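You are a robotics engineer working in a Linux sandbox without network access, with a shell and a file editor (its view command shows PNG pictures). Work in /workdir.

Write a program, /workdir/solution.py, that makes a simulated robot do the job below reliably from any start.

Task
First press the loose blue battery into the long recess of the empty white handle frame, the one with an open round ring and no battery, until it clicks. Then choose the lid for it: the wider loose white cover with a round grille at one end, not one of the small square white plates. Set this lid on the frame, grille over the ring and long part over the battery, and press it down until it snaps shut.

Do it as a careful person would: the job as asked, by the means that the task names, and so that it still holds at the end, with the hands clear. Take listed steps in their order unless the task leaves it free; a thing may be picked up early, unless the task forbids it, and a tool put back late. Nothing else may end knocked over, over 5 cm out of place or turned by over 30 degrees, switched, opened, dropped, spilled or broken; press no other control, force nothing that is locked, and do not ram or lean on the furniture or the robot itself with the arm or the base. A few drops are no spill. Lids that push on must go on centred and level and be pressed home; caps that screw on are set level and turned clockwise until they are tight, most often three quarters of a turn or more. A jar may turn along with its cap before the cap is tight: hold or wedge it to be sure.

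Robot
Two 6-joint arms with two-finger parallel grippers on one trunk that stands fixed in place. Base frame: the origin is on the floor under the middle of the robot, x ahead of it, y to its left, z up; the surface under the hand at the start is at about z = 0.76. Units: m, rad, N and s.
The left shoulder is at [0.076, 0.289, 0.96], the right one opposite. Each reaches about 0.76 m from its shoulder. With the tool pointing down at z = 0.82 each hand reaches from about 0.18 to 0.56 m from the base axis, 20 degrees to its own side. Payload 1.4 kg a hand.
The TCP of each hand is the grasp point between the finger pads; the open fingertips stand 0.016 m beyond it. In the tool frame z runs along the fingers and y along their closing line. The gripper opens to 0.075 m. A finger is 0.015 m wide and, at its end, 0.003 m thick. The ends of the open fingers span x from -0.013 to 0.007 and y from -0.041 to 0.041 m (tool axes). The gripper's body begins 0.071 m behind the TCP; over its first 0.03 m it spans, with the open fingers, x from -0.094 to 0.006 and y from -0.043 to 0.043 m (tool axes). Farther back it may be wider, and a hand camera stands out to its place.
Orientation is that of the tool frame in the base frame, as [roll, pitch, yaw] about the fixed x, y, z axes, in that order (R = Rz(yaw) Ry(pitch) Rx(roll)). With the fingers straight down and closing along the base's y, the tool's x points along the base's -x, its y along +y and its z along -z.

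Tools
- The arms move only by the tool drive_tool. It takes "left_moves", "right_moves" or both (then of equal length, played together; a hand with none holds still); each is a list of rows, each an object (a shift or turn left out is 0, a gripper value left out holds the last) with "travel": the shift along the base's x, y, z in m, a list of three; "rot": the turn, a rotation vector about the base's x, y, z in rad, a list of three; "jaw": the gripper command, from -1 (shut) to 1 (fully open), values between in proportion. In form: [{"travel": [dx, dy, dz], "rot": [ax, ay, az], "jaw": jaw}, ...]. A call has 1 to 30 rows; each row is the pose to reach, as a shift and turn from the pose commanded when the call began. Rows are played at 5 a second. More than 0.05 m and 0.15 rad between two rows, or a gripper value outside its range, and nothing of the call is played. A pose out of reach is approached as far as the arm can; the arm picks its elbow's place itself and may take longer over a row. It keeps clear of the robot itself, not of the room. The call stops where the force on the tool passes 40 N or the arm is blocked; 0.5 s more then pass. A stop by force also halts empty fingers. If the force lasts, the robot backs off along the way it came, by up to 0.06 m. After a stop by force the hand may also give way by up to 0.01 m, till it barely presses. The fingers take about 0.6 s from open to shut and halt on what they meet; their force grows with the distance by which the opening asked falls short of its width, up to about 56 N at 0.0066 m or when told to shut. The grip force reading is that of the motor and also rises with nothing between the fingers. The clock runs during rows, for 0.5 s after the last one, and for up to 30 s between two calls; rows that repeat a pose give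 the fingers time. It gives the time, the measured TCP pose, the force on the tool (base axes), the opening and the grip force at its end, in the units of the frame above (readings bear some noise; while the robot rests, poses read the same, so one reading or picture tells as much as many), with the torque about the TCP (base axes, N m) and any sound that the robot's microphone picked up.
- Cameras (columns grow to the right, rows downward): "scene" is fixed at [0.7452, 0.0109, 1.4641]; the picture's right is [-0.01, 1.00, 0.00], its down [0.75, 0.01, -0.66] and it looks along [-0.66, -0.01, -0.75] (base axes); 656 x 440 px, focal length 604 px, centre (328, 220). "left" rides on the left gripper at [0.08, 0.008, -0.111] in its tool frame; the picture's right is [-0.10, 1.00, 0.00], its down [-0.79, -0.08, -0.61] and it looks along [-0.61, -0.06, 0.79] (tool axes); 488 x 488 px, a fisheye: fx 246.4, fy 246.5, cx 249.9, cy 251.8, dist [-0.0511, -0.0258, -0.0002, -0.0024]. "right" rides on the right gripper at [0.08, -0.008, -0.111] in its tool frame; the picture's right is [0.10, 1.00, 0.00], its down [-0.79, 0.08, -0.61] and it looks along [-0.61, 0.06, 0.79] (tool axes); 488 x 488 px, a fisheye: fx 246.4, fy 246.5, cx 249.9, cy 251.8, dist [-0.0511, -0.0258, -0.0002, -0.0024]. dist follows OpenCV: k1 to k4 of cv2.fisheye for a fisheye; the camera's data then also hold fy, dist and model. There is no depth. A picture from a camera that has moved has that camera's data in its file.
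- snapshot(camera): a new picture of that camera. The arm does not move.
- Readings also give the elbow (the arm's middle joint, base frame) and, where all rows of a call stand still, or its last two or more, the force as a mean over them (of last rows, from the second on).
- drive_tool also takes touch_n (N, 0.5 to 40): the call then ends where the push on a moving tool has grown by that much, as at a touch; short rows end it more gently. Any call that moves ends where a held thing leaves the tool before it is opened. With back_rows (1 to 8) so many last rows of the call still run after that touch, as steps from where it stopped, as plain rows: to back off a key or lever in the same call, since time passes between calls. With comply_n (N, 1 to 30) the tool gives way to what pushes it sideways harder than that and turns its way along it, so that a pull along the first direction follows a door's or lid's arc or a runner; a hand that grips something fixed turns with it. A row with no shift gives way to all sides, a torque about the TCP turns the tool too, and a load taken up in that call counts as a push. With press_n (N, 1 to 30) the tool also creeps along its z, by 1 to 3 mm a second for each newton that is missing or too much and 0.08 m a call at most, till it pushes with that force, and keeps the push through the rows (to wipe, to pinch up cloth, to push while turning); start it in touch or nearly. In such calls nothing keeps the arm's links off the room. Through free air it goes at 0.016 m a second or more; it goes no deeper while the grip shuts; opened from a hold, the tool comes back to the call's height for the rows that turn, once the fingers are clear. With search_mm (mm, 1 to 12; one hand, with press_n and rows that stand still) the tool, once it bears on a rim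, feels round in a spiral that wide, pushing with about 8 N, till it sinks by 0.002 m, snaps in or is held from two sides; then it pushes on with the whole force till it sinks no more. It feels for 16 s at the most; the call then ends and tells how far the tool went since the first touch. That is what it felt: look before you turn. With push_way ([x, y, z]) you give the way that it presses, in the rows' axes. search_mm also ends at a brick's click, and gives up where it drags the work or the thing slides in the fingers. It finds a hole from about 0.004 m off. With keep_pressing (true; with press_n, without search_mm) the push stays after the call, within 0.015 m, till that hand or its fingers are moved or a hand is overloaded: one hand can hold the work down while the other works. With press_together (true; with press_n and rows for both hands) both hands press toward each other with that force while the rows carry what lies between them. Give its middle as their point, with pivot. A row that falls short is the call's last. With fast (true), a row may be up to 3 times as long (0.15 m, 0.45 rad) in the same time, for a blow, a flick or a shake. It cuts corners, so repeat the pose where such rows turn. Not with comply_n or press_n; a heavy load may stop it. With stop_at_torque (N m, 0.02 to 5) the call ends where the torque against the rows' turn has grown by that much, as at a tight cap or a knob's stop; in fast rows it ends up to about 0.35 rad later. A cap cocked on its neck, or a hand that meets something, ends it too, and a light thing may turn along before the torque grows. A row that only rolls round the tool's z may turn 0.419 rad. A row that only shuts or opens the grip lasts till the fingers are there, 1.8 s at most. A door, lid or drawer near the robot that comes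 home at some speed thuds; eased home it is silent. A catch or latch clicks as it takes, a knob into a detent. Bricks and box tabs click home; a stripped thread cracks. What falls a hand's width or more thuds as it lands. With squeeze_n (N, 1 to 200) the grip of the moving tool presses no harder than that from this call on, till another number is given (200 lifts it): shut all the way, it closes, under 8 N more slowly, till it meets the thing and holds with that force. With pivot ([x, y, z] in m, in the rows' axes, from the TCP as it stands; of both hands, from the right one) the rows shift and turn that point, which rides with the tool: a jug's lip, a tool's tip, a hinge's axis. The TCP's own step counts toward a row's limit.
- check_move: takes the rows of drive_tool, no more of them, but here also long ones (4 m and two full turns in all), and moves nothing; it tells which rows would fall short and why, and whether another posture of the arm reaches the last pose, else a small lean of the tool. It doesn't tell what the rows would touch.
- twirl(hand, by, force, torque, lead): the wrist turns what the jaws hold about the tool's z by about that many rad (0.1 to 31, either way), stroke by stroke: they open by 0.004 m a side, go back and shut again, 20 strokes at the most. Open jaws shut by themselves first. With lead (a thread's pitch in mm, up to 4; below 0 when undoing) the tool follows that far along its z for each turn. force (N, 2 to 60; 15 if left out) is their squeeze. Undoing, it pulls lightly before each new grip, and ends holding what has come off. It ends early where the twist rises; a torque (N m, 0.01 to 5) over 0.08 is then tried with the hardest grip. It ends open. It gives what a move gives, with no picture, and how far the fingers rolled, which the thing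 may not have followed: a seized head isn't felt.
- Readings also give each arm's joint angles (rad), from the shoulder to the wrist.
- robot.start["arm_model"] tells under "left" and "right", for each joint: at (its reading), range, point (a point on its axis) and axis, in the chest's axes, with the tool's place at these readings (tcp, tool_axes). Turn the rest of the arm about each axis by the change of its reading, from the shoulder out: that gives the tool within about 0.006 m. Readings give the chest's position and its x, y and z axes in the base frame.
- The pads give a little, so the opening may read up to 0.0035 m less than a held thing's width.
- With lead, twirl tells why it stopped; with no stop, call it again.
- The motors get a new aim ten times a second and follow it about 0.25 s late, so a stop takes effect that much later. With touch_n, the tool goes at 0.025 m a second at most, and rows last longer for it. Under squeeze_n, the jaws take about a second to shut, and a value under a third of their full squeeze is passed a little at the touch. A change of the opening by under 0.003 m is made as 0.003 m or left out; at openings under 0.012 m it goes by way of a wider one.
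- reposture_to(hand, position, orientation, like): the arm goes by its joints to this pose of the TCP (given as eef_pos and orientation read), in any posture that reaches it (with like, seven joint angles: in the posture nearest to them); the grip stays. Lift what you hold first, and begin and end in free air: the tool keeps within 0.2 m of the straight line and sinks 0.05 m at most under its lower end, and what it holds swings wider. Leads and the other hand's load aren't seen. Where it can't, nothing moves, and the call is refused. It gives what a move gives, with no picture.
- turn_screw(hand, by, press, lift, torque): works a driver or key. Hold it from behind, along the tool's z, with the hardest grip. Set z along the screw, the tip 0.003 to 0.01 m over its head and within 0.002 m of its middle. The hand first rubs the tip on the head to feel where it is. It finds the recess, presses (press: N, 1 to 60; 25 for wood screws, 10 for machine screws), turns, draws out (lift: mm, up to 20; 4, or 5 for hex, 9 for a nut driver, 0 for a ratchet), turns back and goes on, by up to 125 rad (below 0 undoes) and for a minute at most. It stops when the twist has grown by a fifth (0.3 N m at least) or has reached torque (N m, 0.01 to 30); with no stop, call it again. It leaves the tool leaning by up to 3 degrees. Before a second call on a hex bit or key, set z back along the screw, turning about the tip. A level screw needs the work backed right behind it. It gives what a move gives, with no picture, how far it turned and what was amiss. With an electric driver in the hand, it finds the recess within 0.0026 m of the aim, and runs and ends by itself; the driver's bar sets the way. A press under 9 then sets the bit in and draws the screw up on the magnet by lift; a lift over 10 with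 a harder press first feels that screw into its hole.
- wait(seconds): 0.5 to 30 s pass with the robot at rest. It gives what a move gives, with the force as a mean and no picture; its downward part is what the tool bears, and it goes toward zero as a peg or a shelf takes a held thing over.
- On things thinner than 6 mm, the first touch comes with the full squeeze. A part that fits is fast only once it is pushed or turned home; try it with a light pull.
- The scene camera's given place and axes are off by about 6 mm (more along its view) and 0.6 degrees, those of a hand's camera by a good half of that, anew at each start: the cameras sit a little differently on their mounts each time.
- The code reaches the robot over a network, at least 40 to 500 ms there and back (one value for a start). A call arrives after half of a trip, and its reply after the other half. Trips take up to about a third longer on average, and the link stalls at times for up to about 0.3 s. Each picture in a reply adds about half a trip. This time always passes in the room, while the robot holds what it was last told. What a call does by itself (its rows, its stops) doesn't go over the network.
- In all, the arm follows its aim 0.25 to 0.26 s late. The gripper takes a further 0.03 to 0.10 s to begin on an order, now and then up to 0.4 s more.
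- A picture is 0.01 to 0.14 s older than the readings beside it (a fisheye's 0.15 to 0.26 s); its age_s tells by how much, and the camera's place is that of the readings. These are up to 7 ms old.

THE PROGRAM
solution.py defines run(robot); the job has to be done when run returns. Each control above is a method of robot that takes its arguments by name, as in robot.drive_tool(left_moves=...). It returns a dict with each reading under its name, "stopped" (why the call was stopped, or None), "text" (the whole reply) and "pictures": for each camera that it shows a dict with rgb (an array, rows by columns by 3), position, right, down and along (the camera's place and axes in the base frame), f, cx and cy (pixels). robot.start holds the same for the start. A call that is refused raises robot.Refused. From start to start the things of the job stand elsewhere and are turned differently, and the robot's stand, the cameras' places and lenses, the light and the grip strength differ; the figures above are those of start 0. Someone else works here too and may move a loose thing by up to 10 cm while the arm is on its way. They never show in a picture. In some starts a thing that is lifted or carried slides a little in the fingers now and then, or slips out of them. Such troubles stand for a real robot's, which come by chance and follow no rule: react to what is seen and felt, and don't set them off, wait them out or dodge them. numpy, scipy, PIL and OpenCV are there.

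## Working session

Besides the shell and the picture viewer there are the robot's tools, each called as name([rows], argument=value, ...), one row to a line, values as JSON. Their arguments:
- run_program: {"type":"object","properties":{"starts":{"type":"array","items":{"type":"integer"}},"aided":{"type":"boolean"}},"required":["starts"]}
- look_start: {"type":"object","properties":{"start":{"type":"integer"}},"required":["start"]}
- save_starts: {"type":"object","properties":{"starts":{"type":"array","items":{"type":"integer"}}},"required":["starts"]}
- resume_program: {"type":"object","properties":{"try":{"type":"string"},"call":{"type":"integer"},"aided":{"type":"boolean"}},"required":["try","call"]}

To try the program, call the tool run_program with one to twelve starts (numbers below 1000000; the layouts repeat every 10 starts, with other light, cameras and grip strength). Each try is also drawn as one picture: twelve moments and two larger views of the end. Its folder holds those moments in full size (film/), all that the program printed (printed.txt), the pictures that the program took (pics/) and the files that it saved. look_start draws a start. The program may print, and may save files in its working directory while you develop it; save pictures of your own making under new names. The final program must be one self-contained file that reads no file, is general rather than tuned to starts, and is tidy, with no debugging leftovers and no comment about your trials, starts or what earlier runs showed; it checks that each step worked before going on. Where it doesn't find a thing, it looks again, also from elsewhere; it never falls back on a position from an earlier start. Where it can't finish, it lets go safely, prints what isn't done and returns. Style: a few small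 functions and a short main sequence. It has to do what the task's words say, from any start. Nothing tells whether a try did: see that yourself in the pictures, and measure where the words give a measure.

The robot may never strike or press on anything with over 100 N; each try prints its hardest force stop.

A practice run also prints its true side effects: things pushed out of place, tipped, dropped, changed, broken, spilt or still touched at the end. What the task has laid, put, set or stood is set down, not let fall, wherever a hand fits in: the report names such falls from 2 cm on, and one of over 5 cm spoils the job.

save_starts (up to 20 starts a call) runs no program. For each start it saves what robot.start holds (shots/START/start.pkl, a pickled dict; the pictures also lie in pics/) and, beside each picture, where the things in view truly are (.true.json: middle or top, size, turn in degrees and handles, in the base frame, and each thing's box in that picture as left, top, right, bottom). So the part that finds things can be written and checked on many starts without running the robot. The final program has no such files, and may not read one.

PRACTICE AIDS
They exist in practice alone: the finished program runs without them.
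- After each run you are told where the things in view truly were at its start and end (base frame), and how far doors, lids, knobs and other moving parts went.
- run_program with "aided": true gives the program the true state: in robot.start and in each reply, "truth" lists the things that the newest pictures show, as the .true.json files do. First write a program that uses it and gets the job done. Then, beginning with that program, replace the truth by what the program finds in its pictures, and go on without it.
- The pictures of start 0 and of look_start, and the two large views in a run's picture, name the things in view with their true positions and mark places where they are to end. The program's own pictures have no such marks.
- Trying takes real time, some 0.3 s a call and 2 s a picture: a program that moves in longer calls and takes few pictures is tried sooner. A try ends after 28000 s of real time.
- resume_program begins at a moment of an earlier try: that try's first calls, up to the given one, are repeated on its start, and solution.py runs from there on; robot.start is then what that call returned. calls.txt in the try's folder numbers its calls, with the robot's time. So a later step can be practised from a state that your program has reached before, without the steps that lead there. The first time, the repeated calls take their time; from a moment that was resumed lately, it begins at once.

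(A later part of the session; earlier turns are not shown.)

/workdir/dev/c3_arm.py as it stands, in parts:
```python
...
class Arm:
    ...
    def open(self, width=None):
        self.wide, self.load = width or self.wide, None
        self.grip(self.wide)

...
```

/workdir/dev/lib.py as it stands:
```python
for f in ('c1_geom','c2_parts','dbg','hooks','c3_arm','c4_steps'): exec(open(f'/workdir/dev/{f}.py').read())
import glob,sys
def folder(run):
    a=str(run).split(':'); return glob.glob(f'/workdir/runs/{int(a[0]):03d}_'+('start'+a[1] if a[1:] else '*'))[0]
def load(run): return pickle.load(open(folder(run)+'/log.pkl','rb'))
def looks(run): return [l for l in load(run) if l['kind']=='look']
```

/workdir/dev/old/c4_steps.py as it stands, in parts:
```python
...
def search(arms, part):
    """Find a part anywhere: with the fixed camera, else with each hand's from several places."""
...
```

```bash
cd /workdir; cat dev/c4_steps.py
```

```text
# ---------------------------------------------------------------- finding the parts

def level(part, T):
    """The pose of a part that lies on the table where T has it."""
    flat = part.lying(0, 0, heading(T))
    return shift(*(apply(T, part.shape.middle) - apply(flat, part.shape.middle))[:2]) @ flat


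def sight(arm, part, view=None):
    """Find a part on the table with a hand's camera, and correct the arm's readings so that it lies flat there."""
    view = view or arm.look()
    doubt = (15 * MM, (0.5 if part.blue else 2) * DEG)
    seen, share = (None, 0) if part.at is None else track(view, part, part.at, doubt)
    other, other_share = detect(view, part) if share < 0.8 else (None, 0)
    if other_share > share + 0.1:
        seen = other
        if part.blue:   # either end may count as its head
            flip = part.at is not None and other[:3, 0] @ part.at[:3, 0] < 0
            seen = fit(view, part, level(part, other @ spin(z=np.pi * flip)), doubt)[0]
    elif share < 0.55:
        raise Trouble(f"the {part.name} isn't seen")
    print('     see', part.name, shares(), 'fix', fmt(gap(level(part, seen), seen)), '' if part.at is None else 'moved %s %.1f' % ((gap(part.at, level(part, seen))[:2] * 1000).round(1), gap(part.at, level(part, seen))[5] / DEG))  # DEV
    part.at = level(part, seen)
    arm.correct(part.at @ inv(seen) @ view.T @ inv(arm.mount))


def park(arm):
    """Take a hand up and out to its own side."""
    place = shift(0.27, 0.36 * np.sign(arm.points[0, 1]), TABLE + 0.19) @ DOWN
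    if norm(gap(arm.aim, place)[:3]) > 0.04:
        up = shift(z=max(TABLE + 0.11 - arm.pose()[2, 3], 0)) @ arm.pose()
        arm.go(*[up] * int(arm.room(up) > 0), place, pace=40 * MM)


def scout(arms, part):
    """Look for a part with each hand's camera from several places."""
    for (x, y), arm in product(((0.3, 0.25), (0.3, 0.06), (0.42, 0.24), (0.42, 0.06), (0.3, 0.38)), arms):
        arm.go(shift(x, y * np.sign(arm.points[0, 1]), TABLE + 0.13) @ spin(y=-10 * DEG) @ DOWN, pace=40 * MM)
        with suppress(Trouble):
            sight(arm, part)
        park(arm)
        if part.at is not None:
            return
    raise Trouble(f"the {part.name} wasn't found")


def overview(arms):
    for arm in arms:
        park(arm)
    return View(arms[0].call("snapshot", camera="scene")["pictures"]["scene"])


def find(arms, *parts):
    """Find parts anywhere: with the fixed camera, else with the hands'."""
    view = overview(arms)
    for part in parts:
        seen, _ = detect(view, part)
        print('   find', part.name, detect.log[-3:], None if seen is None else level(part, seen)[:2, 3].round(3)); detect.log.clear()  # DEV
        part.at = None if seen is None else level(part, seen)
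        if seen is None:
            scout(arms, part)


def watch(arm):
    """See how the load sits in the hand and where the frame lies. Returns the load's pose on the frame."""
    view, part = arm.look(), arm.load
    apart = view if part.blue else view.without(FRAME.shape, FRAME.at, 7)
    T, share = track(apart, part, arm.pose() @ arm.held, (8 * MM, 6 * DEG))
    if share < 0.6:
        raise Trouble(f"the {part.name} isn't seen in the hand")
    arm.held = inv(arm.pose()) @ T
    sight(arm, FRAME, view.without(part.shape, T, 2))
    print('     rel', fmt(gap(np.eye(4), inv(FRAME.at) @ arm.pose() @ arm.held)), 'hand', fmt(gap(DOWN, inv(arm.held))))  # DEV
    return inv(FRAME.at) @ arm.pose() @ arm.held


# ---------------------------------------------------------------- picking up and putting down

Hold = namedtuple("Hold", "pose wide width force cost")


def hold(x, z, yaw, wide, width, force, lean=0, aside=0, cost=0):
    """A hand's pose on a part, its opening before and in the grip, and how poor a choice it is (mm, degrees, N)."""
    T = shift(x * MM, 0, z * MM) @ spin(z=yaw * DEG) @ spin(y=-lean * DEG) @ DOWN @ shift(aside * MM, 0, -12.5 * MM)
    return Hold(T, wide * MM, width * MM, force, (cost + 0.4 * abs(lean)) * DEG)


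BY_SIDES = [hold(-75, 7.5, yaw, 60, 35, 25, lean) for yaw in (0, 180) for lean in (0, 12)]
BY_DRUM = [hold(0, 36, yaw, 75, 59, 25, cost=10) for yaw in range(0, 360, 30)]
HOLDS = {
    BATTERY: [hold(0, 0, 180, 40, 17, 200, lean) for lean in (0, 8, 16, -8)],
    LID: [hold(0, 22.5, yaw, 75, 59, 20, lean, cost=0.3 * abs(abs(yaw) - 90))
          for yaw in (90, -90, 135, -135, 45, -45) for lean in (0, 8, 16)],
    FRAME: BY_SIDES + [hold(-38, 11.5, yaw, 52, 33, 20, -20, aside=2) for yaw in (90, -90)],
    FAN: BY_SIDES + BY_DRUM}
BY_TAIL = [hold(-112, 7, 180, 60, 35, 200, lean) for lean in (0, 8, 16)]


def plan(arms, holds, *routes, in_order=False):
    """The arm, hold and route with most room in the joints for moving a part."""
    options = []
    for (rank, route), arm, grip in product(enumerate(routes), arms, holds):
        poses = [T @ grip.pose for T in (shift(z=0.065) @ route[0], *route, shift(z=0.04) @ route[-1])]
        room = min(map(arm.room, poses))
        if room > 7 * DEG:
            options.append((rank * in_order + grip.cost - room, arm, grip, route, poses))
    for cost, arm, grip, route, poses in sorted(options, key=lambda option: option[0]):
        if arm.can([shift(z=-8 * MM) @ T for T in poses]):
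            print('   plan', arm.side, 'cost %.0f' % (cost / DEG), fmt(gap(DOWN, grip.pose)))  # DEV
            return arm, grip, route
    raise Trouble("no hand can make the move")


def pick(arm, part, grip):
    """Come down on a part in stages, following it if it isn't where it was, and grip it."""
    arm.open(grip.wide)
    for _ in range(4):
        for height, bound in (0.065, 0.03), (0.028, 0.008), (0.0, 0.004):
            expected = part.at
            (arm.go if height > 0.05 else arm.steer)(shift(z=height) @ part.at @ grip.pose)
            sight(arm, part)
            if norm(gap(expected, part.at) * [1, 1, 0, 0, 0, 0.05]) > bound:
                arm.slide([0, 0, 0.065 - height])
                break
        else:
            part.touch()
            arm.grip(0, grip.force)
            if abs(arm.opening() - grip.width) > 0.18 * grip.width:
                raise Trouble(f"the fingers didn't close on the {part.name}")
            arm.load, arm.held = part, inv(arm.pose()) @ part.at
            return
    raise Trouble(f"the hand didn't get to the {part.name}")


def carry(arm, *poses, pace=20 * MM):
    """Take the load through these poses."""
    width = arm.opening()
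    arm.go(*(T @ inv(arm.held) for T in poses), pace=pace)
    if arm.opening() < 0.6 * width:
        raise Trouble(f"the {arm.load.name} slipped out")


def put(arm, T):
    """Set the load down at a pose on the table, let go and rise."""
    carry(arm, shift(z=0.012) @ T)
    arm.steer(shift(z=-0.003) @ T @ inv(arm.held))
    release(arm)


def release(arm):
    arm.open()
    arm.go(arm.pose() @ shift(z=-0.05))


def bring(arm, place):
    """Steer the load to a pose on the frame, and see where it has got to."""
    arm.steer(FRAME.at @ place @ inv(arm.held))
    return watch(arm)


# ---------------------------------------------------------------- the work place

def placed(middle, yaw):
    """The frame's pose with its middle at a place on the table."""
    return FRAME.lying(*middle[:2], yaw) @ shift(-FRAME.shape.middle[0])


def middle(T):
    return apply(T, FRAME.shape.middle)[:2]


def near(A, B, distance, angle):
    return norm(middle(A) - middle(B)) < distance and abs(gap(A, B)[5]) < angle * DEG


BENCH = placed((0.35, 0), np.pi)   # ring toward the robot: both hands reach all of the frame here


def free_bench(*parts):
    """The bench, shifted aside as far as these parts are in the way."""
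    others = np.concatenate([apply(part.at, part.shape.quads[:, 0])[:, :2] for part in parts])
    benches = [shift(x, y) @ BENCH for x in (0, -0.03) for y in (0, 0.02, -0.02, 0.04, -0.04)]
    return max(benches, key=lambda T: min(norm(others - middle(T), axis=1).min(), 0.1))


def move(arms, part, goal, bench):
    """Take the frame to a pose on the table. It is turned on the bench, in several goes if need be."""
    for _ in range(3):
        start, yaw = part.at, heading(part.at)
        ends = [goal] + [placed(middle(bench), yaw + gap(start, goal)[5] * share) for share in (0.5, 0)]
        routes = ([start, placed(middle(bench), yaw), placed(middle(bench), heading(end)), end] for end in ends)
        arm, grip, route = plan(arms, HOLDS[part], *routes, in_order=True)
        pick(arm, part, grip)
        carry(arm, *(shift(z=0.016) @ T for T in (part.at, *route[1:-1])))
        put(arm, route[-1])
        find(arms, part)
        if near(part.at, goal, 0.025, 14):
            return
    raise Trouble(f"the {part.name} didn't get to its place")


def to_bench(arms, *others):
    if not near(FRAME.at, BENCH, 0.06, 20):
        bench = free_bench(*others)
        move(arms, FRAME, bench, bench)


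# ---------------------------------------------------------------- the battery

def cell(x, z, dip=4.5):
    """A pose of the battery on the frame, in mm, with its end toward the frame's tail dipped."""
    return shift(x * MM, 0, z * MM) @ spin(y=-dip * DEG)


def take(arms, part, place, lift):
    """Pick a part up and bring it to a pose above the frame. Returns the arm that holds it."""
    starts = (part.at, part.at @ spin(z=np.pi))[:1 + part.blue]
    arm, grip, (part.at, _) = plan(arms, HOLDS[part], *([start, FRAME.at @ place] for start in starts))
    if part.blue and norm(apply(inv(FRAME.at), part.at[:3, 3])[:2] * [1, 3] + [0.085, 0]) < 0.04:
        grip = grip._replace(wide=0.022)   # it lies between the frame's walls
    pick(arm, part, grip)
    arm.steer(shift(z=lift) @ arm.pose())
    carry(arm, FRAME.at @ place @ inv(arm.held) @ shift(-0.02) @ arm.held, pace=30 * MM)   # not hiding the frame
    watch(arm)
    return arm


def lay_battery(arm):
    """Lower the battery into the recess tail end first, draw it against the wall there and let go."""
    bring(arm, cell(-82, 33))
    FRAME.touch()
    for _ in range(3):
        off = gap(cell(-82, 28), bring(arm, cell(-82, 28)))
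        if abs(off[0]) < 2.5 * MM and abs(off[1]) < 2 * MM:
            break
    at = bring(arm, cell(-82, 21))
    for _ in range(3):
        before, x = FRAME.at, at[0, 3]
        at = bring(arm, cell(-90.5, 20))
        dragged = (inv(before) @ FRAME.at)[0, 3] < -1.5 * MM
        if dragged and (at[0, 3] < -86 * MM or abs(at[0, 3] - x) < MM):
            break
    if at[2, 3] > 18.5 * MM:
        bring(arm, cell(at[0, 3] / MM - 1, 17.5, 3))
    for _ in range(4):
        arm.open(0.022)
        if arm.opening() > 0.0213:
            break
        arm.grip(0)   # the fingers are jammed between the frame's walls
        arm.steer(shift(z=0.003) @ arm.pose())
    arm.steer(shift(z=0.02) @ arm.pose())


def press_battery(arm):
    """Press on the battery's middle with the fingertips, harder and harder till it clicks."""
    arm.open(0.010)
    hand = pose((inv(FRAME.at) @ arm.pose())[:3, :3]) @ shift(-0.003, 0, -0.016)
    for height in 33, 27:
        arm.steer(FRAME.at @ cell(-87, height, 0) @ hand)
        sight(arm, FRAME)
    arm.steer(FRAME.at @ cell(-87, 20, 0) @ hand)
    for _ in range(10):
        if not Arm.snapped:
            arm.slide([0, 0, -0.006], pace=4 * MM, rest=2)
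    arm.slide([0, 0, -0.008], pace=4 * MM, rest=2)
    arm.go(shift(z=0.04) @ arm.pose())


def fit_battery(arms):
    find(arms, FRAME, BATTERY, LID)
    to_bench(arms, BATTERY, LID)
    arm = take(arms, BATTERY, cell(-82, 42), 0.03)
    lay_battery(arm)
    press_battery(arm)
    if not Arm.snapped:
        raise Trouble("the battery didn't click")


# ---------------------------------------------------------------- the lid

def over(x, z, dip=7):
    """A pose of the lid on the frame, in mm from its seat, with the grille's end dipped."""
    return shift(x * MM, 0, (SEAM + z) * MM) @ spin(y=dip * DEG)


def lay_lid(arm):
    """Lower the lid, grille first, beyond the ring, rub it back in a zigzag till its rim hooks the ring, and let go."""
    bring(arm, over(10, 27))
    for _ in range(3):
        off = gap(over(10, 23), bring(arm, over(10, 23)))
        if abs(off[0]) < 2.5 * MM and abs(off[1]) < 2 * MM:
            break
    bring(arm, over(10, 14))
    arm.steer(FRAME.at @ over(9, 4) @ inv(arm.held))
    zigzag = [shift(y=4 * MM * (-1) ** i) @ over(8 - 1.8 * i, -1) for i in range(8)]
    carry(arm, *(FRAME.at @ place for place in zigzag[:4]), pace=4 * MM)  # DEV
    carry(arm, *(FRAME.at @ place for place in zigzag[4:]), pace=4 * MM)  # DEV
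    carry(arm, *(FRAME.at @ place for place in (over(-5, -2, 3), over(-4, -2, 0))), pace=4 * MM)
    FAN.at = FRAME.at
    release(arm)
    park(arm)


def pinch_lid(holder, pincher):
    """Lift the covered frame by its tail, lean it toward the other hand, and press the lid home between its fingers."""
    _, grip, _ = plan([holder], BY_TAIL, [FAN.at, BENCH])
    pincher.open(0.075)
    pick(holder, FAN, grip)
    raised = shift(z=0.042) @ BENCH
    leaning = raised @ shift(z=SEAM * MM) @ spin(x=45 * DEG) @ shift(z=-SEAM * MM)
    carry(holder, shift(z=0.03) @ FAN.at, raised, leaning)
    across = shift(-0.047, 0, SEAM * MM) @ spin(x=-90 * DEG) @ spin(z=np.pi) @ DOWN
    T = holder.pose() @ holder.held @ shift(z=0.007)
    pincher.go(T @ across @ shift(z=-0.1), T @ across @ shift(z=-0.055))
    seen, share = track(pincher.look(), FAN, T, (15 * MM, 3 * DEG))
    print('     side', shares(), fmt(gap(shift(-0.047), inv(T) @ seen @ shift(-0.047))))  # DEV
    if share < 0.4:
        FAN.at = shift(y=0.12) @ BENCH   # the frame may have fallen: what is left has to go down beside it
        raise Trouble("the lid isn't seen on the frame")
    pincher.go(seen @ across @ shift(z=-0.04), seen @ across @ shift(z=-0.003), pace=15 * MM)
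    pincher.grip(0)
    if not Arm.snapped:   # a lighter hold on the tail leaves the lid freer to sink
        holder.grip(0, 10)
        holder.grip(0)
    release(pincher)
    park(pincher)
    carry(holder, shift(z=0.03) @ BENCH)
    put(holder, BENCH)


def take_lid_off(arms):
    find(arms, FAN)
    arm, grip, _ = plan(arms, BY_DRUM, [FAN.at, LID.home])
    pick(arm, FAN, grip)
    arm.load, arm.held, FAN.at = LID, arm.held @ over(0, 0, 0), None
    set_aside(arm, back=True)


def fit_lid(arms):
    if FAN.at is not None and not detect(overview(arms), FRAME)[1]:
        take_lid_off(arms)
    find(arms, FRAME, LID)
    to_bench(arms, LID)
    lay_lid(take(arms, LID, over(10, 33), 0.036))
    pinch_lid(*arms)
    if not Arm.snapped:
        raise Trouble("the lid didn't snap")


def put_back(arms):
    find(arms, FAN)
    if not near(FAN.at, FRAME.home, 0.025, 14):
        move(arms, FAN, FRAME.home, BENCH)


# ---------------------------------------------------------------- the job

def prepare(arms):
    """Take the hands aside and calibrate their cameras where nothing lies behind the fingertips."""
    for arm in arms:
        park(arm)
        for _ in range(3):
            if arm.calibrate():
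                break
            print('     calibration again')  # DEV
            arm.slide([0.02, -0.03 * np.sign(arm.points[0, 1]), 0])


def set_aside(arm, back):
    """Put the load down, back where it came from or right here."""
    part = arm.load
    place = (part.home if part in (BATTERY, LID) else part.at) if back else level(part, arm.pose() @ arm.held)
    if back:
        arm.go(shift(z=0.02) @ arm.pose())
        carry(arm, shift(z=0.03) @ place)
    put(arm, place)


def let_go(arms, failures):
    """Set down whatever is held and take the hands away, the empty one first."""
    for arm in sorted(arms, key=lambda arm: arm.load is not None):
        for back in True, False:
            with suppress(*failures):
                if arm.load and arm.opening() > 0.008:
                    set_aside(arm, back)
        for step in release, park:
            with suppress(*failures):
                if arm.pose()[2, 3] < TABLE + 0.15:
                    step(arm)


def achieve(arms, step, failures):
    """Try a step till it has worked: till it ends well, or its snap has been heard."""
    Arm.snapped = False
    for _ in range(4):
        try:
            step(arms)
            return True
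        except failures as trouble:
            print(f"Trouble: {trouble}.")
            import traceback, sys; traceback.print_exc(file=sys.stdout) if not isinstance(trouble, Trouble) else None  # DEV
            let_go(arms, failures)
            if Arm.snapped:
                return True
    return False
```

```bash
cd /workdir; grep -n "OK fit_lid" -A60 runs/054_start11/out.txt | cut -c1-200; echo ------; grep -n "find\|plan" runs/054_start11/out.txt | head -20
```

```text
145:OK fit_lid
146-131 t225.0 l p[274. 360. 950.] off[4. 0. 0.] F[3. 0. 1.] w60.3   F[299.  17.] -175 r[-49.6  -1.2  24. ] y1 t0 z-1 b[-85.7  -1.   12. ] y-1 t13 z1
147-   find covered frame [(1.0, 0.86), (0.99, 0.87), (0.19, 0.41)] [0.308 0.015]
148-   plan left cost -15 [   0.0    0.0   48.5 mm |  -0.0  -0.0 -150.0 deg]
149-136 t232.9 l p[273. 360. 951.] off[3. 0. 1.] F[2. 0. 1.] w75.1   F[299.  17.] -175 r[-49.6  -1.2  24. ] y1 t0 z-1 b[-85.7  -1.   12. ] y-1 t13 z1
150-137 t237.0 l p[308.  17. 875.] off[0. 2. 2.] F[-3.  4. -0.] w75.1   F[299.  17.] -175 r[-49.6  -1.2  24. ] y1 t0 z-1 b[-85.7  -1.   12. ] y-1 t13 z1
151-     see covered frame c0.79 #33 fix [  -0.0    0.8   -6.9 mm |   1.8   0.0   0.0 deg] moved [-8.9 -9.2] -2.9
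152-139 t242.3 l p[300.   6. 836.] off[ 4. -1.  5.] F[0. 1. 1.] w75.1   F[299.  17.] -175 r[-49.6  -1.2  24. ] y1 t0 z-1 b[-85.7  -1.   12. ] y-1 t13 z1
153-     see covered frame c0.88 #34 fix [  -0.3    1.3    3.2 mm |   3.0   0.7  -0.0 deg] moved [-2.5 -6.4] -0.5
154-141 t245.5 l p[297.  -0. 808.] off[0. 1. 3.] F[-3.  3.  0.] w75.1   F[299.  17.] -175 r[-49.6  -1.2  24. ] y1 t0 z-1 b[-85.7  -1.   12. ] y-1 t13 z1
155-     see covered frame c0.86 #35 fix [  -0.0    0.5    0.6 mm |   1.2   0.1  -0.0 deg] moved [-0.5 -1.6] -0.4
156-143 t248.6 l p[298.  -0. 808.] off[1. 1. 3.] F[-2.  2.  1.] w59.2   F[298.  18.] -175 r[-50.5  -0.1  24. ] y0 t0 z-1 b[-86.5   1.1  12. ] y-1 t13 z1
157-144 t253.7 l p[369.  23. 824.] off[0. 1. 1.] F[ 1.  1. -0.] w59.2   F[367.  45.] 76 r[-49.6   0.5  42. ] y1 t3 z15 b[-86.7   0.5  31. ] y-1 t11 z20
158-145 t255.7 l p[389.  31. 817.] off[-1.  2. -7.] F[ 2. -4. -2.] w59.2   F[385.  53.] 42 r[-50.1   0.1  32. ] y1 t2 z6 b[-86.2   0.3  21. ] y-1 t12 z10
159-146 t257.6 l p[313.  67. 815.] off[ 0.  3. -5.] F[ 3. -3. -3.] w59.2   F[310.  90.] 42 r[-49.3  -0.6  31. ] y0 t2 z4 b[-86.2   0.3  19. ] y-1 t12 z8
160-147 t259.7 l p[312.  66. 809.] off[2. 1. 9.] F[0. 0. 4.] w59.2   F[311.  90.] 42 r[-50.1   0.1  25. ] y0 t2 z0 b[-87.   1.  13.] y-1 t12 z3
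161-148 t261.3 l p[313.  65. 805.] off[ 3. -0.  6.] F[0. 1. 2.] w75.1   F[310.  90.] 42 r[-49.3  -0.6  24. ] y0 t0 z-1 b[-86.2   0.3  12. ] y-1 t14 z1
162-149 t262.6 l p[312.  68. 851.] off[-1.  3. -4.] F[ 0.  0. -1.] w75.1   F[310.  90.] 42 r[-49.3  -0.6  24. ] y0 t0 z-1 b[-86.2   0.3  12. ] y-1 t14 z1
163-150 t267.1 l p[269. 361. 949.] off[-1.  1. -1.] F[-1. -1. -1.] w75.1   F[310.  90.] 42 r[-49.3  -0.6  24. ] y0 t0 z-1 b[-86.2   0.3  12. ] y-1 t14 z1
164-   find covered frame [(0.42, 0.64), (0.93, 0.86), (0.46, 0.29)] [0.313 0.088]
165-OK put_back
------
4:   find frame [(0.97, 0.69), (0.54, 0.42), (0.14, 0.53)] [0.318 0.044]
5:   find battery [(1.0, 1.0), (0.99, 1.0), (0.49, 0.85)] [0.376 0.173]
6:   find lid [(0.61, 0.12), (1.0, 0.87), (0.39, 0.14)] [ 0.386 -0.201]
7:   plan right cost 32 [ -75.0    0.0   20.0 mm |   0.0   0.0   0.0 deg]
22:   find frame [(0.97, 0.75), (0.49, 0.3), (0.15, 0.54)] [0.331 0.028]
23:   plan left cost -20 [ -72.4   -0.0   19.7 mm |  18.8  -0.0 179.0 deg]
38:   find frame [(0.95, 0.71), (0.15, 0.54), (0.61, 0.53)] [0.296 0.01 ]
39:   plan left cost -24 [   0.0   -0.0   12.5 mm |   0.0   0.0 180.0 deg]
91:   find frame [(0.94, 0.7), (0.14, 0.54), (0.64, 0.52)] [0.298 0.01 ]
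92:   find lid [(1.0, 0.87), (0.62, 0.11), (0.3, 0.03)] [ 0.386 -0.201]
93:   plan right cost -25 [  -0.0    0.0   35.0 mm |   0.0   0.0 -90.0 deg]
122:   plan left cost -25 [-112.0   -0.0   19.5 mm |   0.0   0.0 180.0 deg]
147:   find covered frame [(1.0, 0.86), (0.99, 0.87), (0.19, 0.41)] [0.308 0.015]
148:   plan left cost -15 [   0.0    0.0   48.5 mm |  -0.0  -0.0 -150.0 deg]
164:   find covered frame [(0.42, 0.64), (0.93, 0.86), (0.46, 0.29)] [0.313 0.088]
```

```bash
cd /workdir; grep -n "OK fit_lid" -A45 runs/054_start10/out.txt | cut -c1-200; echo ------; grep -n "OK fit_lid" -A60 runs/054_start14/out.txt | cut -c1-200
```

```text
140:OK fit_lid
141-126 t244.9 l p[272. 360. 949.] off[ 2.  0. -1.] F[2. 0. 0.] w60.4   F[304.  12.] -178 r[-49.5  -0.1  24. ] y0 t0 z-1 b[-86.5   0.2  12. ] y1 t11 z1
142-   find covered frame [(0.99, 0.86), (0.28, 0.52), (0.44, 0.27)] [0.302 0.015]
143-   plan right cost -15 [  -0.0    0.0   48.5 mm |   0.0   0.0 -30.0 deg]
144-129 t253.5 r p[ 270. -358.  948.] off[ 0.  2. -2.] F[-2.  1. -0.] w74.9   F[304.  12.] -178 r[-49.5  -0.1  24. ] y0 t0 z-1
145-130 t258.8 r p[301.  -4. 877.] off[ 0. -3.  0.] F[-3. -6.  0.] w74.9   F[304.  12.] -178 r[-49.5  -0.1  24. ] y0 t0 z-1
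146-131 t260.0 r p[302.  13. 875.] off[ 1. -3.  1.] F[-2. -3.  0.] w74.9   F[304.  12.] -178 r[-49.5  -0.1  24. ] y0 t0 z-1
147-     see covered frame c0.98 #31 fix [  -1.1    0.7    5.2 mm |   1.6   2.7  -0.0 deg] moved [ 2.4 -2.1] 2.2
148-133 t263.6 r p[303.  12. 835.] off[0. 1. 5.] F[-2.  0.  1.] w74.9   F[304.  12.] -178 r[-49.5  -0.1  24. ] y0 t0 z-1
149-     see covered frame c0.97 #32 fix [  -0.2    0.2   -0.6 mm |   0.5   0.4  -0.0 deg] moved [-0.1 -0.5] -0.3
150-135 t266.7 r p[304.  12. 809.] off[1. 2. 6.] F[-0.  1.  2.] w74.9   F[304.  12.] -178 r[-49.5  -0.1  24. ] y0 t0 z-1
151-     see covered frame c0.97 #33 fix [   0.1    0.0   -0.1 mm |   0.0  -0.2   0.0 deg] moved [-0.9  0.7] -0.1
152-137 t269.7 r p[304.  12. 807.] off[2. 2. 4.] F[-2. -1.  1.] w58.7   F[304.  11.] -178 r[-49.5  -0.1  24. ] y0 t0 z-1
153-138 t275.0 r p[360.  -6. 823.] off[-0.  2.  1.] F[-4. -4. -0.] w58.7   F[362.  -4.] 61 r[-51.   -0.9  40. ] y0 t3 z12
154-139 t278.4 r p[397. -12. 815.] off[-1. -1. -8.] F[ 4.  4. -1.] w58.7   F[401. -13.] -15 r[-50.3  -0.7  33. ] y0 t2 z8
155-140 t280.2 r p[383. -75. 812.] off[-1. -1. -6.] F[ 4.  3. -2.] w58.7   F[387. -76.] -15 r[-50.3  -0.7  32. ] y0 t2 z7
156-141 t282.6 r p[385. -75. 805.] off[3. 1. 7.] F[0. 0. 4.] w58.7   F[389. -77.] -15 r[-50.5   0.3  24. ] y0 t2 z-2
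157-142 t284.4 r p[383. -76. 803.] off[1. 0. 5.] F[-1. -0.  1.] w74.9   F[389. -77.] -16 r[-49.3  -0.4  24. ] y1 t0 z-1
158-143 t285.9 r p[382. -77. 846.] off[-1. -2. -7.] F[ 1.  1. -1.] w74.9   F[389. -79.] -16 r[-50.5   0.3  24. ] y0 t0 z-1
159-144 t290.3 r p[ 272. -361.  949.] off[ 2. -1. -1.] F[3. 0. 1.] w74.9   F[389. -79.] -16 r[-50.5   0.3  24. ] y0 t0 z-1
160-   find covered frame [(0.96, 0.86), (0.23, 0.4), (0.3, 0.23)] [ 0.389 -0.074]
161-OK put_back
------
129:OK fit_lid
130-113 t215.9 l p[271. 360. 948.] off[ 1. -0. -2.] F[ 4. -1.  1.] w60.5   F[298.  12.] 179 r[-50.5   0.   24. ] y0 t0 z-1 b[-86.5   0.4  11. ] y-1 t21 z0
131-   find covered frame [(0.99, 0.91), (0.96, 0.94), (0.32, 0.51)] [0.325 0.017]
132-   plan left cost -25 [ -75.0   -0.0   20.0 mm |   0.0   0.0 180.0 deg]
133-116 t224.2 l p[271. 360. 948.] off[ 1. -0. -2.] F[ 2. -1. -1.] w60.5   F[298.  12.] 179 r[-50.5   0.   24. ] y0 t0 z-1 b[-86.5   0.4  11. ] y-1 t21 z0
134-117 t227.9 l p[401.  19. 846.] off[1. 3. 1.] F[-4.  4. -0.] w60.5   F[298.  12.] 179 b[-86.5   0.4  11. ] y-1 t21 z0 r[-50.5   0.   24. ] y0 t0 z-1
135-     see covered frame c0.96 #30 fix [  -1.5   -0.1   -0.9 mm |  -0.3   3.8   0.0 deg] moved [-28.5 -14. ] 0.6
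136-119 t230.2 l p[396.  19. 854.] off[1. 3. 1.] F[-5.  5. -1.] w60.5   F[298.  12.] 179 b[-86.5   0.4  11. ] y-1 t21 z0 r[-50.5   0.   24. ] y0 t0 z-1
137-120 t231.4 l p[376.   5. 847.] off[5. 2. 2.] F[-2.  3.  0.] w60.5   F[298.  12.] 179 r[-50.5   0.   24. ] y0 t0 z-1 b[-86.5   0.4  11. ] y-1 t21 z0
138-     see covered frame c0.98 #31 fix [  -0.1    0.4    0.8 mm |   1.0   0.2  -0.0 deg] moved [-0.8  0.6] -0.2
139-122 t235.2 l p[371.   3. 810.] off[ 4. -1.  8.] F[0. 0. 2.] w60.5   F[298.  12.] 179 b[-86.5   0.4  11. ] y-1 t21 z0 r[-50.5   0.   24. ] y0 t0 z-1
140-     see covered frame c0.98 #32 fix [   0.1   -0.0   -0.5 mm |  -0.1  -0.2  -0.0 deg] moved [-1.  -0.8] 0.1
141-124 t238.8 l p[368.   4. 780.] off[ 2. -0.  6.] F[-2.  1.  1.] w60.5   F[298.  12.] 179 b[-86.5   0.4  11. ] y-1 t21 z0 r[-50.5   0.   24. ] y0 t0 z-1
142-     see covered frame c0.96 #33 fix [   0.0   -0.3    0.1 mm |  -0.8  -0.0  -0.0 deg] moved [-0.2 -0.2] 0.1
143-126 t242.1 l p[369.   3. 778.] off[ 3. -0.  5.] F[-2.  0.  2.] w33.5   F[298.  12.] 179 b[-86.5   0.4  11. ] y-1 t21 z0 r[-50.5   0.   24. ] y0 t0 z-1
144-127 t244.0 l p[376.  -1. 795.] off[3. 1. 1.] F[-4.  4. -0.] w33.5   F[306.  13.] 174 b[-86.6  -0.7  28. ] y-1 t22 z16 r[-50.4  -0.9  40. ] y0 t1 z15
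145-128 t246.5 l p[277.  39. 786.] off[ 0.  1. -4.] F[ 4. -3. -2.] w33.5   F[206.  55.] 173 b[-85.7  -0.2  19. ] y-1 t21 z7 r[-50.5   0.1  32. ] y0 t1 z6
146-129 t248.8 l p[278.  38. 778.] off[ 4. -2.  7.] F[ 2. -2.  4.] w33.5   F[207.  54.] 173 b[-86.7  -0.3  11. ] y-1 t21 z0 r[-49.5   0.2  24. ] y0 t1 z-1
147-130 t251.0 l p[278.  43. 779.] off[4. 2. 8.] F[-0.  0.  1.] w59.8   F[207.  54.] 173 b[-86.7  -0.3  11. ] y-1 t21 z0 r[-49.5   0.2  24. ] y0 t0 z-1
148-131 t252.7 l p[277.  44. 824.] off[-1.  3. -5.] F[ 0.  1. -1.] w59.8   F[207.  54.] 173 b[-86.7  -0.3  11. ] y-1 t21 z0 r[-49.5   0.2  24. ] y0 t0 z-1
149-132 t256.4 l p[269. 360. 947.] off[-1.  0. -3.] F[-1. -0. -2.] w59.8   F[207.  54.] 173 r[-49.5   0.2  24. ] y0 t0 z-1 b[-86.7  -0.3  11. ] y-1 t21 z0
150-   find covered frame [(0.93, 0.93), (0.25, 0.48), (0.29, -0.03)] [0.23  0.058]
151-   plan left cost -25 [ -75.0   -0.0   20.0 mm |   0.0   0.0 180.0 deg]
152-135 t264.5 l p[269. 360. 948.] off[-1.  0. -2.] F[-1. -1. -1.] w59.8   F[207.  54.] 173 r[-49.5   0.2  24. ] y0 t0 z-1 b[-86.7  -0.3  11. ] y-1 t21 z0
153-136 t268.1 l p[306.  51. 847.] off[2. 1. 2.] F[-2.  2.  1.] w59.8   F[207.  54.] 173 b[-86.7  -0.3  11. ] y-1 t21 z0 r[-49.5   0.2  24. ] y0 t0 z-1
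154-     see covered frame c0.97 #34 fix [  -0.1    0.0   -1.2 mm |   0.0   0.2   0.0 deg] moved [-24.4 -11.1] 0.9
155-138 t272.9 l p[280.  40. 807.] off[ 2. -1.  4.] F[1. 1. 2.] w59.8   F[207.  54.] 173 b[-86.7  -0.3  11. ] y-1 t21 z0 r[-49.5   0.2  24. ] y0 t0 z-1
156-     see covered frame c0.98 #35 fix [   0.1    0.1    0.7 mm |   0.3  -0.1   0.0 deg] moved [-1.3 -0.7] -0.1
157-140 t276.2 l p[278.  40. 779.] off[ 2. -1.  4.] F[-5.  4.  2.] w59.8   F[207.  54.] 173 b[-86.7  -0.3  11. ] y-1 t21 z0 r[-49.5   0.2  24. ] y0 t0 z-1
158-     see covered frame c0.93 #36 fix [  -0.1   -0.1   -0.1 mm |  -0.3   0.1   0.0 deg] moved [-0.9 -0.3] 0.1
159-142 t279.6 l p[278.  40. 779.] off[ 2. -1.  4.] F[-0.  2.  3.] w33.5   F[207.  55.] 174 b[-86.7   0.3  12. ] y-2 t21 z0 r[-50.5   0.1  24. ] y0 t0 z-1
160-143 t282.4 l p[373.  -1. 796.] off[-1. -1.  1.] F[-6.  6.  1.] w33.5   F[302.  13.] 173 b[-85.9   0.8  28. ] y-2 t22 z16 r[-49.5   0.2  40. ] y0 t0 z15
161-144 t284.9 l p[278.  42. 786.] off[ 1.  2. -5.] F[ 3. -2. -2.] w33.5   F[207.  56.] 174 b[-85.7   0.4  18. ] y-2 t21 z6 r[-49.5   0.2  31. ] y0 t1 z5
162-145 t287.2 l p[278.  40. 779.] off[ 5. -1.  8.] F[2. 2. 4.] w33.5   F[208.  55.] 174 b[-85.7   0.4  12. ] y-2 t21 z0 r[-49.5   0.2  24. ] y0 t1 z-1
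163-146 t289.4 l p[280.  43. 780.] off[7. 3. 9.] F[ 1.  1. -0.] w59.8   F[208.  55.] 174 b[-85.7   0.4  11. ] y-2 t22 z0 r[-49.5   0.2  24. ] y0 t0 z-1
164-147 t291.1 l p[279.  44. 823.] off[-1.  3. -6.] F[-0. -0. -2.] w59.8   F[208.  55.] 174 b[-85.7   0.4  11. ] y-2 t22 z0 r[-49.5   0.2  24. ] y0 t0 z-1
165-148 t294.8 l p[270. 359. 948.] off[-0. -1. -2.] F[-1. -1. -2.] w59.8   F[208.  55.] 174 r[-49.5   0.2  24. ] y0 t0 z-1 b[-85.7   0.4  11. ] y-2 t22 z0
166-   find covered frame [(0.93, 0.92), (0.26, 0.47), (0.28, -0.02)] [0.233 0.059]
167-   plan left cost -25 [ -75.0   -0.0   20.0 mm |   0.0   0.0 180.0 deg]
168-151 t302.9 l p[270. 359. 948.] off[-0. -1. -2.] F[-1. -0. -1.] w59.8   F[208.  55.] 174 r[-49.5   0.2  24. ] y0 t0 z-1 b[-85.7   0.4  11. ] y-2 t22 z0
169-152 t306.1 l p[308.  53. 847.] off[-0.  1.  2.] F[-3.  3.  1.] w59.8   F[208.  55.] 174 b[-85.7   0.4  11. ] y-2 t22 z0 r[-49.5   0.2  24. ] y0 t0 z-1
170-     see covered frame c0.97 #37 fix [  -0.2    0.1    0.4 mm |   0.3   0.6  -0.0 deg] moved [-27.4 -10.3] 0.4
171-154 t310.7 l p[280.  41. 808.] off[ 2. -2.  5.] F[0. 0. 1.] w59.8   F[208.  55.] 174 b[-85.7   0.4  11. ] y-2 t22 z0 r[-49.5   0.2  24. ] y0 t0 z-1
172-     see covered frame c0.95 #38 fix [   0.3    0.2    0.0 mm |   0.4  -0.6   0.0 deg] moved [-1.8 -0.9] -0.0
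173-156 t314.0 l p[279.  42. 779.] off[ 3. -1.  4.] F[1. 1. 1.] w59.8   F[208.  55.] 174 b[-85.7   0.4  11. ] y-2 t22 z0 r[-49.5   0.2  24. ] y0 t0 z-1
174-     see covered frame c0.94 #39 fix [   0.0   -0.2   -0.3 mm |  -0.5  -0.1  -0.0 deg] moved [-0.5 -0.5] 0.0
175-158 t317.4 l p[278.  42. 779.] off[ 2. -1.  4.] F[1. 1. 2.] w33.5   F[208.  56.] 174 b[-85.7   0.4  12. ] y-2 t21 z0 r[-49.5   0.2  24. ] y0 t0 z-1
176-159 t320.3 l p[373.  -4. 797.] off[-1. -3.  2.] F[-5.  4. -1.] w33.5   F[302.   9.] 173 b[-86.7  -0.3  29. ] y-1 t22 z17 r[-49.5   0.2  40. ] y0 t0 z16
177-160 t322.8 l p[277.  41. 785.] off[ 0.  2. -5.] F[ 5. -4. -3.] w33.5   F[206.  56.] 173 b[-86.7  -0.3  17. ] y-1 t21 z5 r[-50.5   0.1  30. ] y0 t1 z4
178-161 t325.0 l p[277.  40. 779.] off[ 3. -1.  8.] F[ 1. -0.  4.] w33.5   F[207.  55.] 174 b[-85.7   0.4  12. ] y-2 t21 z0 r[-49.5   0.2  24. ] y0 t1 z-1
179-162 t327.3 l p[277.  43. 780.] off[3. 2. 9.] F[2. 1. 1.] w59.4   F[206.  55.] 174 b[-86.7   0.3  11. ] y-2 t22 z0 r[-50.5   0.1  24. ] y0 t0 z-1
180-163 t328.9 l p[278.  43. 824.] off[-0.  2. -5.] F[ 2.  0. -1.] w59.8   F[206.  55.] 174 b[-86.7   0.3  11. ] y-2 t22 z0 r[-50.5   0.1  24. ] y0 t0 z-1
181-164 t332.7 l p[269. 360. 946.] off[-1.  0. -4.] F[-3. -2. -3.] w59.8   F[206.  55.] 174 r[-50.5   0.1  24. ] y0 t0 z-1 b[-86.7   0.3  11. ] y-2 t22 z0
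182-   find covered frame [(0.91, 0.92), (0.25, 0.46), (0.29, -0.02)] [0.233 0.059]
183-Trouble: the covered frame didn't get to its place.
184-   find covered frame [(0.92, 0.93), (0.24, 0.48), (0.28, -0.02)] [0.234 0.059]
185-   plan left cost -25 [ -75.0   -0.0   20.0 mm |   0.0   0.0 180.0 deg]
186-168 t342.2 l p[270. 360. 947.] off[-0.  0. -3.] F[-1. -0. -2.] w59.8   F[206.  55.] 174 r[-50.5   0.1  24. ] y0 t0 z-1 b[-86.7   0.3  11. ] y-2 t22 z0
187-169 t345.8 l p[310.  54. 846.] off[2. 3. 1.] F[-5.  6. -2.] w59.8   F[206.  55.] 174 b[-86.7   0.3  11. ] y-2 t22 z0 r[-50.5   0.1  24. ] y0 t0 z-1
188-     see covered frame c0.93 #40 fix [  -0.1    0.0   -0.3 mm |   0.1   0.3  -0.0 deg] moved [-29.9  -9.8] 0.5
189-171 t348.0 l p[310.  54. 847.] off[2. 3. 1.] F[-3.  3. -0.] w59.8   F[206.  55.] 174 b[-86.7   0.3  11. ] y-2 t22 z0 r[-50.5   0.1  24. ] y0 t0 z-1
```

```bash
cd /workdir; sed -n 1,40p runs/054_start11/out.txt | cut -c1-160; python3 - <<'P'
import pickle,numpy as np
for s in (10,11,14,15):
    S=pickle.load(open(f'/workdir/runs/054_start{s}/states.pkl','rb'))
    h=S[max(S)]['parts']['frame'][1]
    print(s,h[:2,3].round(3),np.degrees(np.arctan2(h[1,0],h[0,0])).round())
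P
for s in 10 11 14 15; do grep -m1 -o "F\[[ 0-9.-]*\] -\?[0-9]* " runs/054_start$s/out.txt | tail -1; done
```

```text
  1 t  2.6 l p[272. 358. 954.] off[ 2. -2.  4.] F[ 1. -1.  2.] w75.1   F[314.  46.] 40 
  3 t  5.5 r p[ 270. -361.  950.] off[ 0. -1.  0.] F[ 2. -0.  1.] w75.1   F[314.  46.] 40 
OK prepare
   find frame [(0.97, 0.69), (0.54, 0.42), (0.14, 0.53)] [0.318 0.044]
   find battery [(1.0, 1.0), (0.99, 1.0), (0.49, 0.85)] [0.376 0.173]
   find lid [(0.61, 0.12), (1.0, 0.87), (0.39, 0.14)] [ 0.386 -0.201]
   plan right cost 32 [ -75.0    0.0   20.0 mm |   0.0   0.0   0.0 deg]
  9 t 10.2 r p[ 270. -360.  950.] off[-0. -1.  0.] F[ 1. -1.  0.] w59.9   F[314.  46.] 40 
 10 t 13.6 r p[259.  -4. 848.] off[-2. -0.  3.] F[-3. -5. -1.] w59.9   F[314.  46.] 40 
     see frame f0.96 #2 fix [   0.3    0.3    8.3 mm |   2.1  -2.1   0.0 deg] moved [-4.7 18.2] -0.9
 12 t 17.1 r p[254.  13. 806.] off[1. 0. 3.] F[-1. -0.  2.] w59.9   F[314.  46.] 40 
     see frame f0.95 #3 fix [   0.1    0.1    1.2 mm |   0.6  -0.7   0.0 deg] moved [-0.6  2.6] -0.2
 14 t 19.8 r p[254.  18. 780.] off[2. 2. 5.] F[0. 0. 1.] w59.9   F[314.  46.] 40 
     see frame f0.89 #4 fix [  -0.0    0.0    0.6 mm |   0.3   0.0   0.0 deg] moved [-0.5  1. ] 0.0
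 16 t 22.9 r p[253.  18. 778.] off[1. 3. 4.] F[2. 2. 2.] w33.3   F[314.  46.] 40 
 17 t 27.6 r p[357. -26. 790.] off[-1. -2. -5.] F[ 3.  3. -2.] w33.3   F[331.  28.] 110 
 18 t 28.6 r p[359. -24. 789.] off[ 0. -1. -1.] F[ 2.  2. -0.] w33.3   F[332.  30.] 110 
 19 t 30.9 r p[358. -25. 779.] off[2. 1. 9.] F[-0. -2.  5.] w33.3   F[332.  29.] 111 
 20 t 32.5 r p[362. -22. 779.] off[6. 4. 9.] F[ 0. -1.  4.] w60.3   F[332.  29.] 111 
 21 t 33.8 r p[362. -24. 823.] off[ 0. -2. -6.] F[ 0.  0. -2.] w60.3   F[332.  29.] 111 
 22 t 38.5 r p[ 268. -362.  949.] off[-2. -2. -1.] F[ 1.  1. -1.] w60.3   F[332.  29.] 111 
   find frame [(0.97, 0.75), (0.49, 0.3), (0.15, 0.54)] [0.331 0.028]
   plan left cost -20 [ -72.4   -0.0   19.7 mm |  18.8  -0.0 179.0 deg]
 25 t 41.9 l p[270. 358. 952.] off[ 0. -2.  2.] F[-1. -1.  1.] w59.9   F[332.  29.] 111 
 26 t 45.8 l p[361. -38. 848.] off[2. 1. 4.] F[-4.  5.  0.] w59.9   F[332.  29.] 111 
     see frame f0.92 #5 fix [   0.4   -0.3    1.7 mm |  -1.8  -2.8   0.0 deg] moved [  7.  -19.5] -6.2
 28 t 49.2 l p[358. -60. 806.] off[3. 0. 5.] F[0. 0. 2.] w59.9   F[332.  29.] 111 
     see frame f0.91 #6 fix [   0.2   -0.0    0.4 mm |  -0.2  -1.6   0.0 deg] moved [-0.9 -1.8] 0.1
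 30 t 52.0 l p[358. -62. 779.] off[ 3. -1.  6.] F[1. 0. 3.] w59.9   F[332.  29.] 111 
     see frame f0.89 #7 fix [  -0.0   -0.0    0.6 mm |  -0.1   0.2  -0.0 deg] moved [-0.4 -0.1] 0.2
 32 t 55.1 l p[358. -62. 778.] off[ 2. -1.  6.] F[-0. -0.  2.] w33.3   F[331.  29.] 111 
 33 t 59.1 l p[368.  -2. 788.] off[-2. -2. -7.] F[ 2. -4. -2.] w33.3   F[294.  11.] -177 
 34 t 60.2 l p[368.  -2. 787.] off[-3. -2. -4.] F[ 2. -3. -1.] w33.3   F[294.  11.] -177 
 35 t 62.3 l p[370.  -1. 776.] off[ 0. -5.  7.] F[ 0. -1.  3.] w33.3   F[297.  12.] -177 
 36 t 63.9 l p[370. -13. 778.] off[  0. -16.   9.] F[-1. -2.  2.] w59.9   F[297.  12.] -177 
 37 t 65.4 l p[358.  -8. 819.] off[-2.  3. -8.] F[ 4. -3. -2.] w60.3   F[297.  12.] -177 
 38 t 68.7 l p[268. 361. 949.] off[-2.  1. -1.] F[-2. -1. -1.] w60.3   F[297.  12.] -177 
   find frame [(0.95, 0.71), (0.15, 0.54), (0.61, 0.53)] [0.296 0.01 ]
   plan left cost -24 [   0.0   -0.0   12.5 mm |   0.0   0.0 180.0 deg]
 41 t 71.5 l p[269. 360. 949.] off[-1.  0. -1.] F[ 2. -1.  0.] w40.3   F[297.  12.] -177 
10 [ 0.385 -0.076] -14.0
11 [0.312 0.066] 39.0
14 [0.202 0.045] 174.0
15 [0.346 0.099] 76.0
F[388. -55.] -13 
F[314.  46.] 40 
F[204.  55.] 173 
F[344.  95.] 77 
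```

```bash
cd /workdir; python3 - <<'P'
import re,glob
for f in sorted(glob.glob('runs/05[0-4]_start*/out.txt')):
    last=None; out=[]
    for l in open(f):
        m=re.search(r'w[\d.]+ .*?F\[\s*(-?\d+)\.\s+(-?\d+)\.\] (-?\d+)',l)
        if m: last=tuple(map(int,m.groups()))
        m=re.search(r'find (frame|covered frame) .*\[\s*(-?[\d.]+)\s+(-?[\d.]+)\s*\]$',l.strip())
        if m and last: out.append('%s(%d,%d|%d)'%(m.group(1)[0],float(m.group(2))*1000-last[0],float(m.group(3))*1000-last[1],last[2]))
    print(f[5:16],' '.join(out[:9]))
P
```

```text
050_start13 f(14,5|180) f(16,4|180)
050_start22 f(0,-6|99) f(0,-6|99)
052_start10 f(-1,6|-13) f(-4,3|-94) f(-1,3|179) f(-1,3|179) c(2,2|180) f(-5,4|-179) f(-1,4|-179) f(-5,4|-179) c(7,5|-179)
052_start13 f(14,5|180) f(13,5|179) f(13,5|179) c(16,4|178) c(17,5|-174)
052_start22 f(0,-6|99) f(1,-4|140) f(0,-5|178) f(0,-4|179) c(4,-4|177) f(133,-4|179) f(133,-3|179) f(135,-4|179) f(133,-3|179)
053_start10 f(-1,6|-13) f(-5,4|-95) f(0,3|179) f(-1,4|179) c(5,1|180) c(5,-2|179) c(5,-3|180) c(7,-2|180)
053_start11 f(4,-2|40) f(0,0|110) f(1,-1|-177) f(0,-2|-177) c(22,-3|-175) c(22,-3|-175) c(22,-3|-175) c(21,-3|-175) c(22,-3|-175)
053_start14 f(7,3|173) f(13,5|179) f(15,5|180) c(32,7|180) c(33,5|179) c(34,5|179)
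053_start15 f(-3,5|77) f(-3,5|-179) f(-3,5|-176) c(3,3|-179) c(6,6|-179) c(6,6|-179) c(6,6|-179)
053_start17 f(-8,8|-75) f(-8,7|-179) f(-8,7|-179) f(-9,6|-179) c(-9,-1|180) c(-11,-3|-77)
053_start22 f(0,-6|99) f(0,-6|99) f(1,-5|180) f(2,-5|180) c(3,-5|179)
054_start10 f(-1,6|-13) f(-4,3|-95) f(-1,3|179) f(-1,4|179) c(-2,3|-178) c(0,5|-16)
054_start11 f(4,-2|40) f(-1,-1|111) f(-1,-2|-177) f(0,-1|-176) c(9,-2|-175) c(3,-2|42)
054_start14 f(7,3|173) f(12,5|179) f(13,5|-178) c(27,5|179) c(23,4|173) c(25,4|174) c(27,4|174) c(28,4|174) c(25,4|173)
054_start15 f(-3,5|77) f(-2,5|-179) f(-3,4|-179) c(-2,5|-178) c(-2,6|77)
```

```bash
cd /workdir; ls runs/054_start14 runs/054_start14/pics | head -40; cat dev/t18.py | head -40
```

```text
runs/054_start14:
calls.txt
film
film.png
log.pkl
out.txt
pics
printed.txt
solution.py
states.pkl

runs/054_start14/pics:
000_left.json
000_left.png
000_right.json
000_right.png
000_scene.json
000_scene.png
002_left.json
002_left.png
005_right.json
005_right.png
006_scene.json
006_scene.png
011_left.json
011_left.png
013_left.json
013_left.png
016_left.json
016_left.png
026_scene.json
026_scene.png
031_left.json
031_left.png
033_left.json
033_left.png
036_left.json
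036_left.png
041_left.json
041_left.png
exec(open('/workdir/dev/lib.py').read())
import glob, json
for f in sys.argv[1:]:
  for p in sorted(glob.glob(folder(f)+'/pics/*_scene.png'))[1:]:
    j=json.load(open(p[:-3]+'json')); j['rgb']=cv2.imread(p)[...,::-1]; j.setdefault('f', j.get('focal_px')); v=View(j); out=p[-24:-10]
    for part in FRAME, FAN, LID:
        detect.log.clear(); T=detect(v,part)[0]; out+=' | %s %s %s'%(part.name[0], sorted(detect.log)[::-1][:2], None if T is None else level(part,T)[:2,3].round(2))
    print(out)
```

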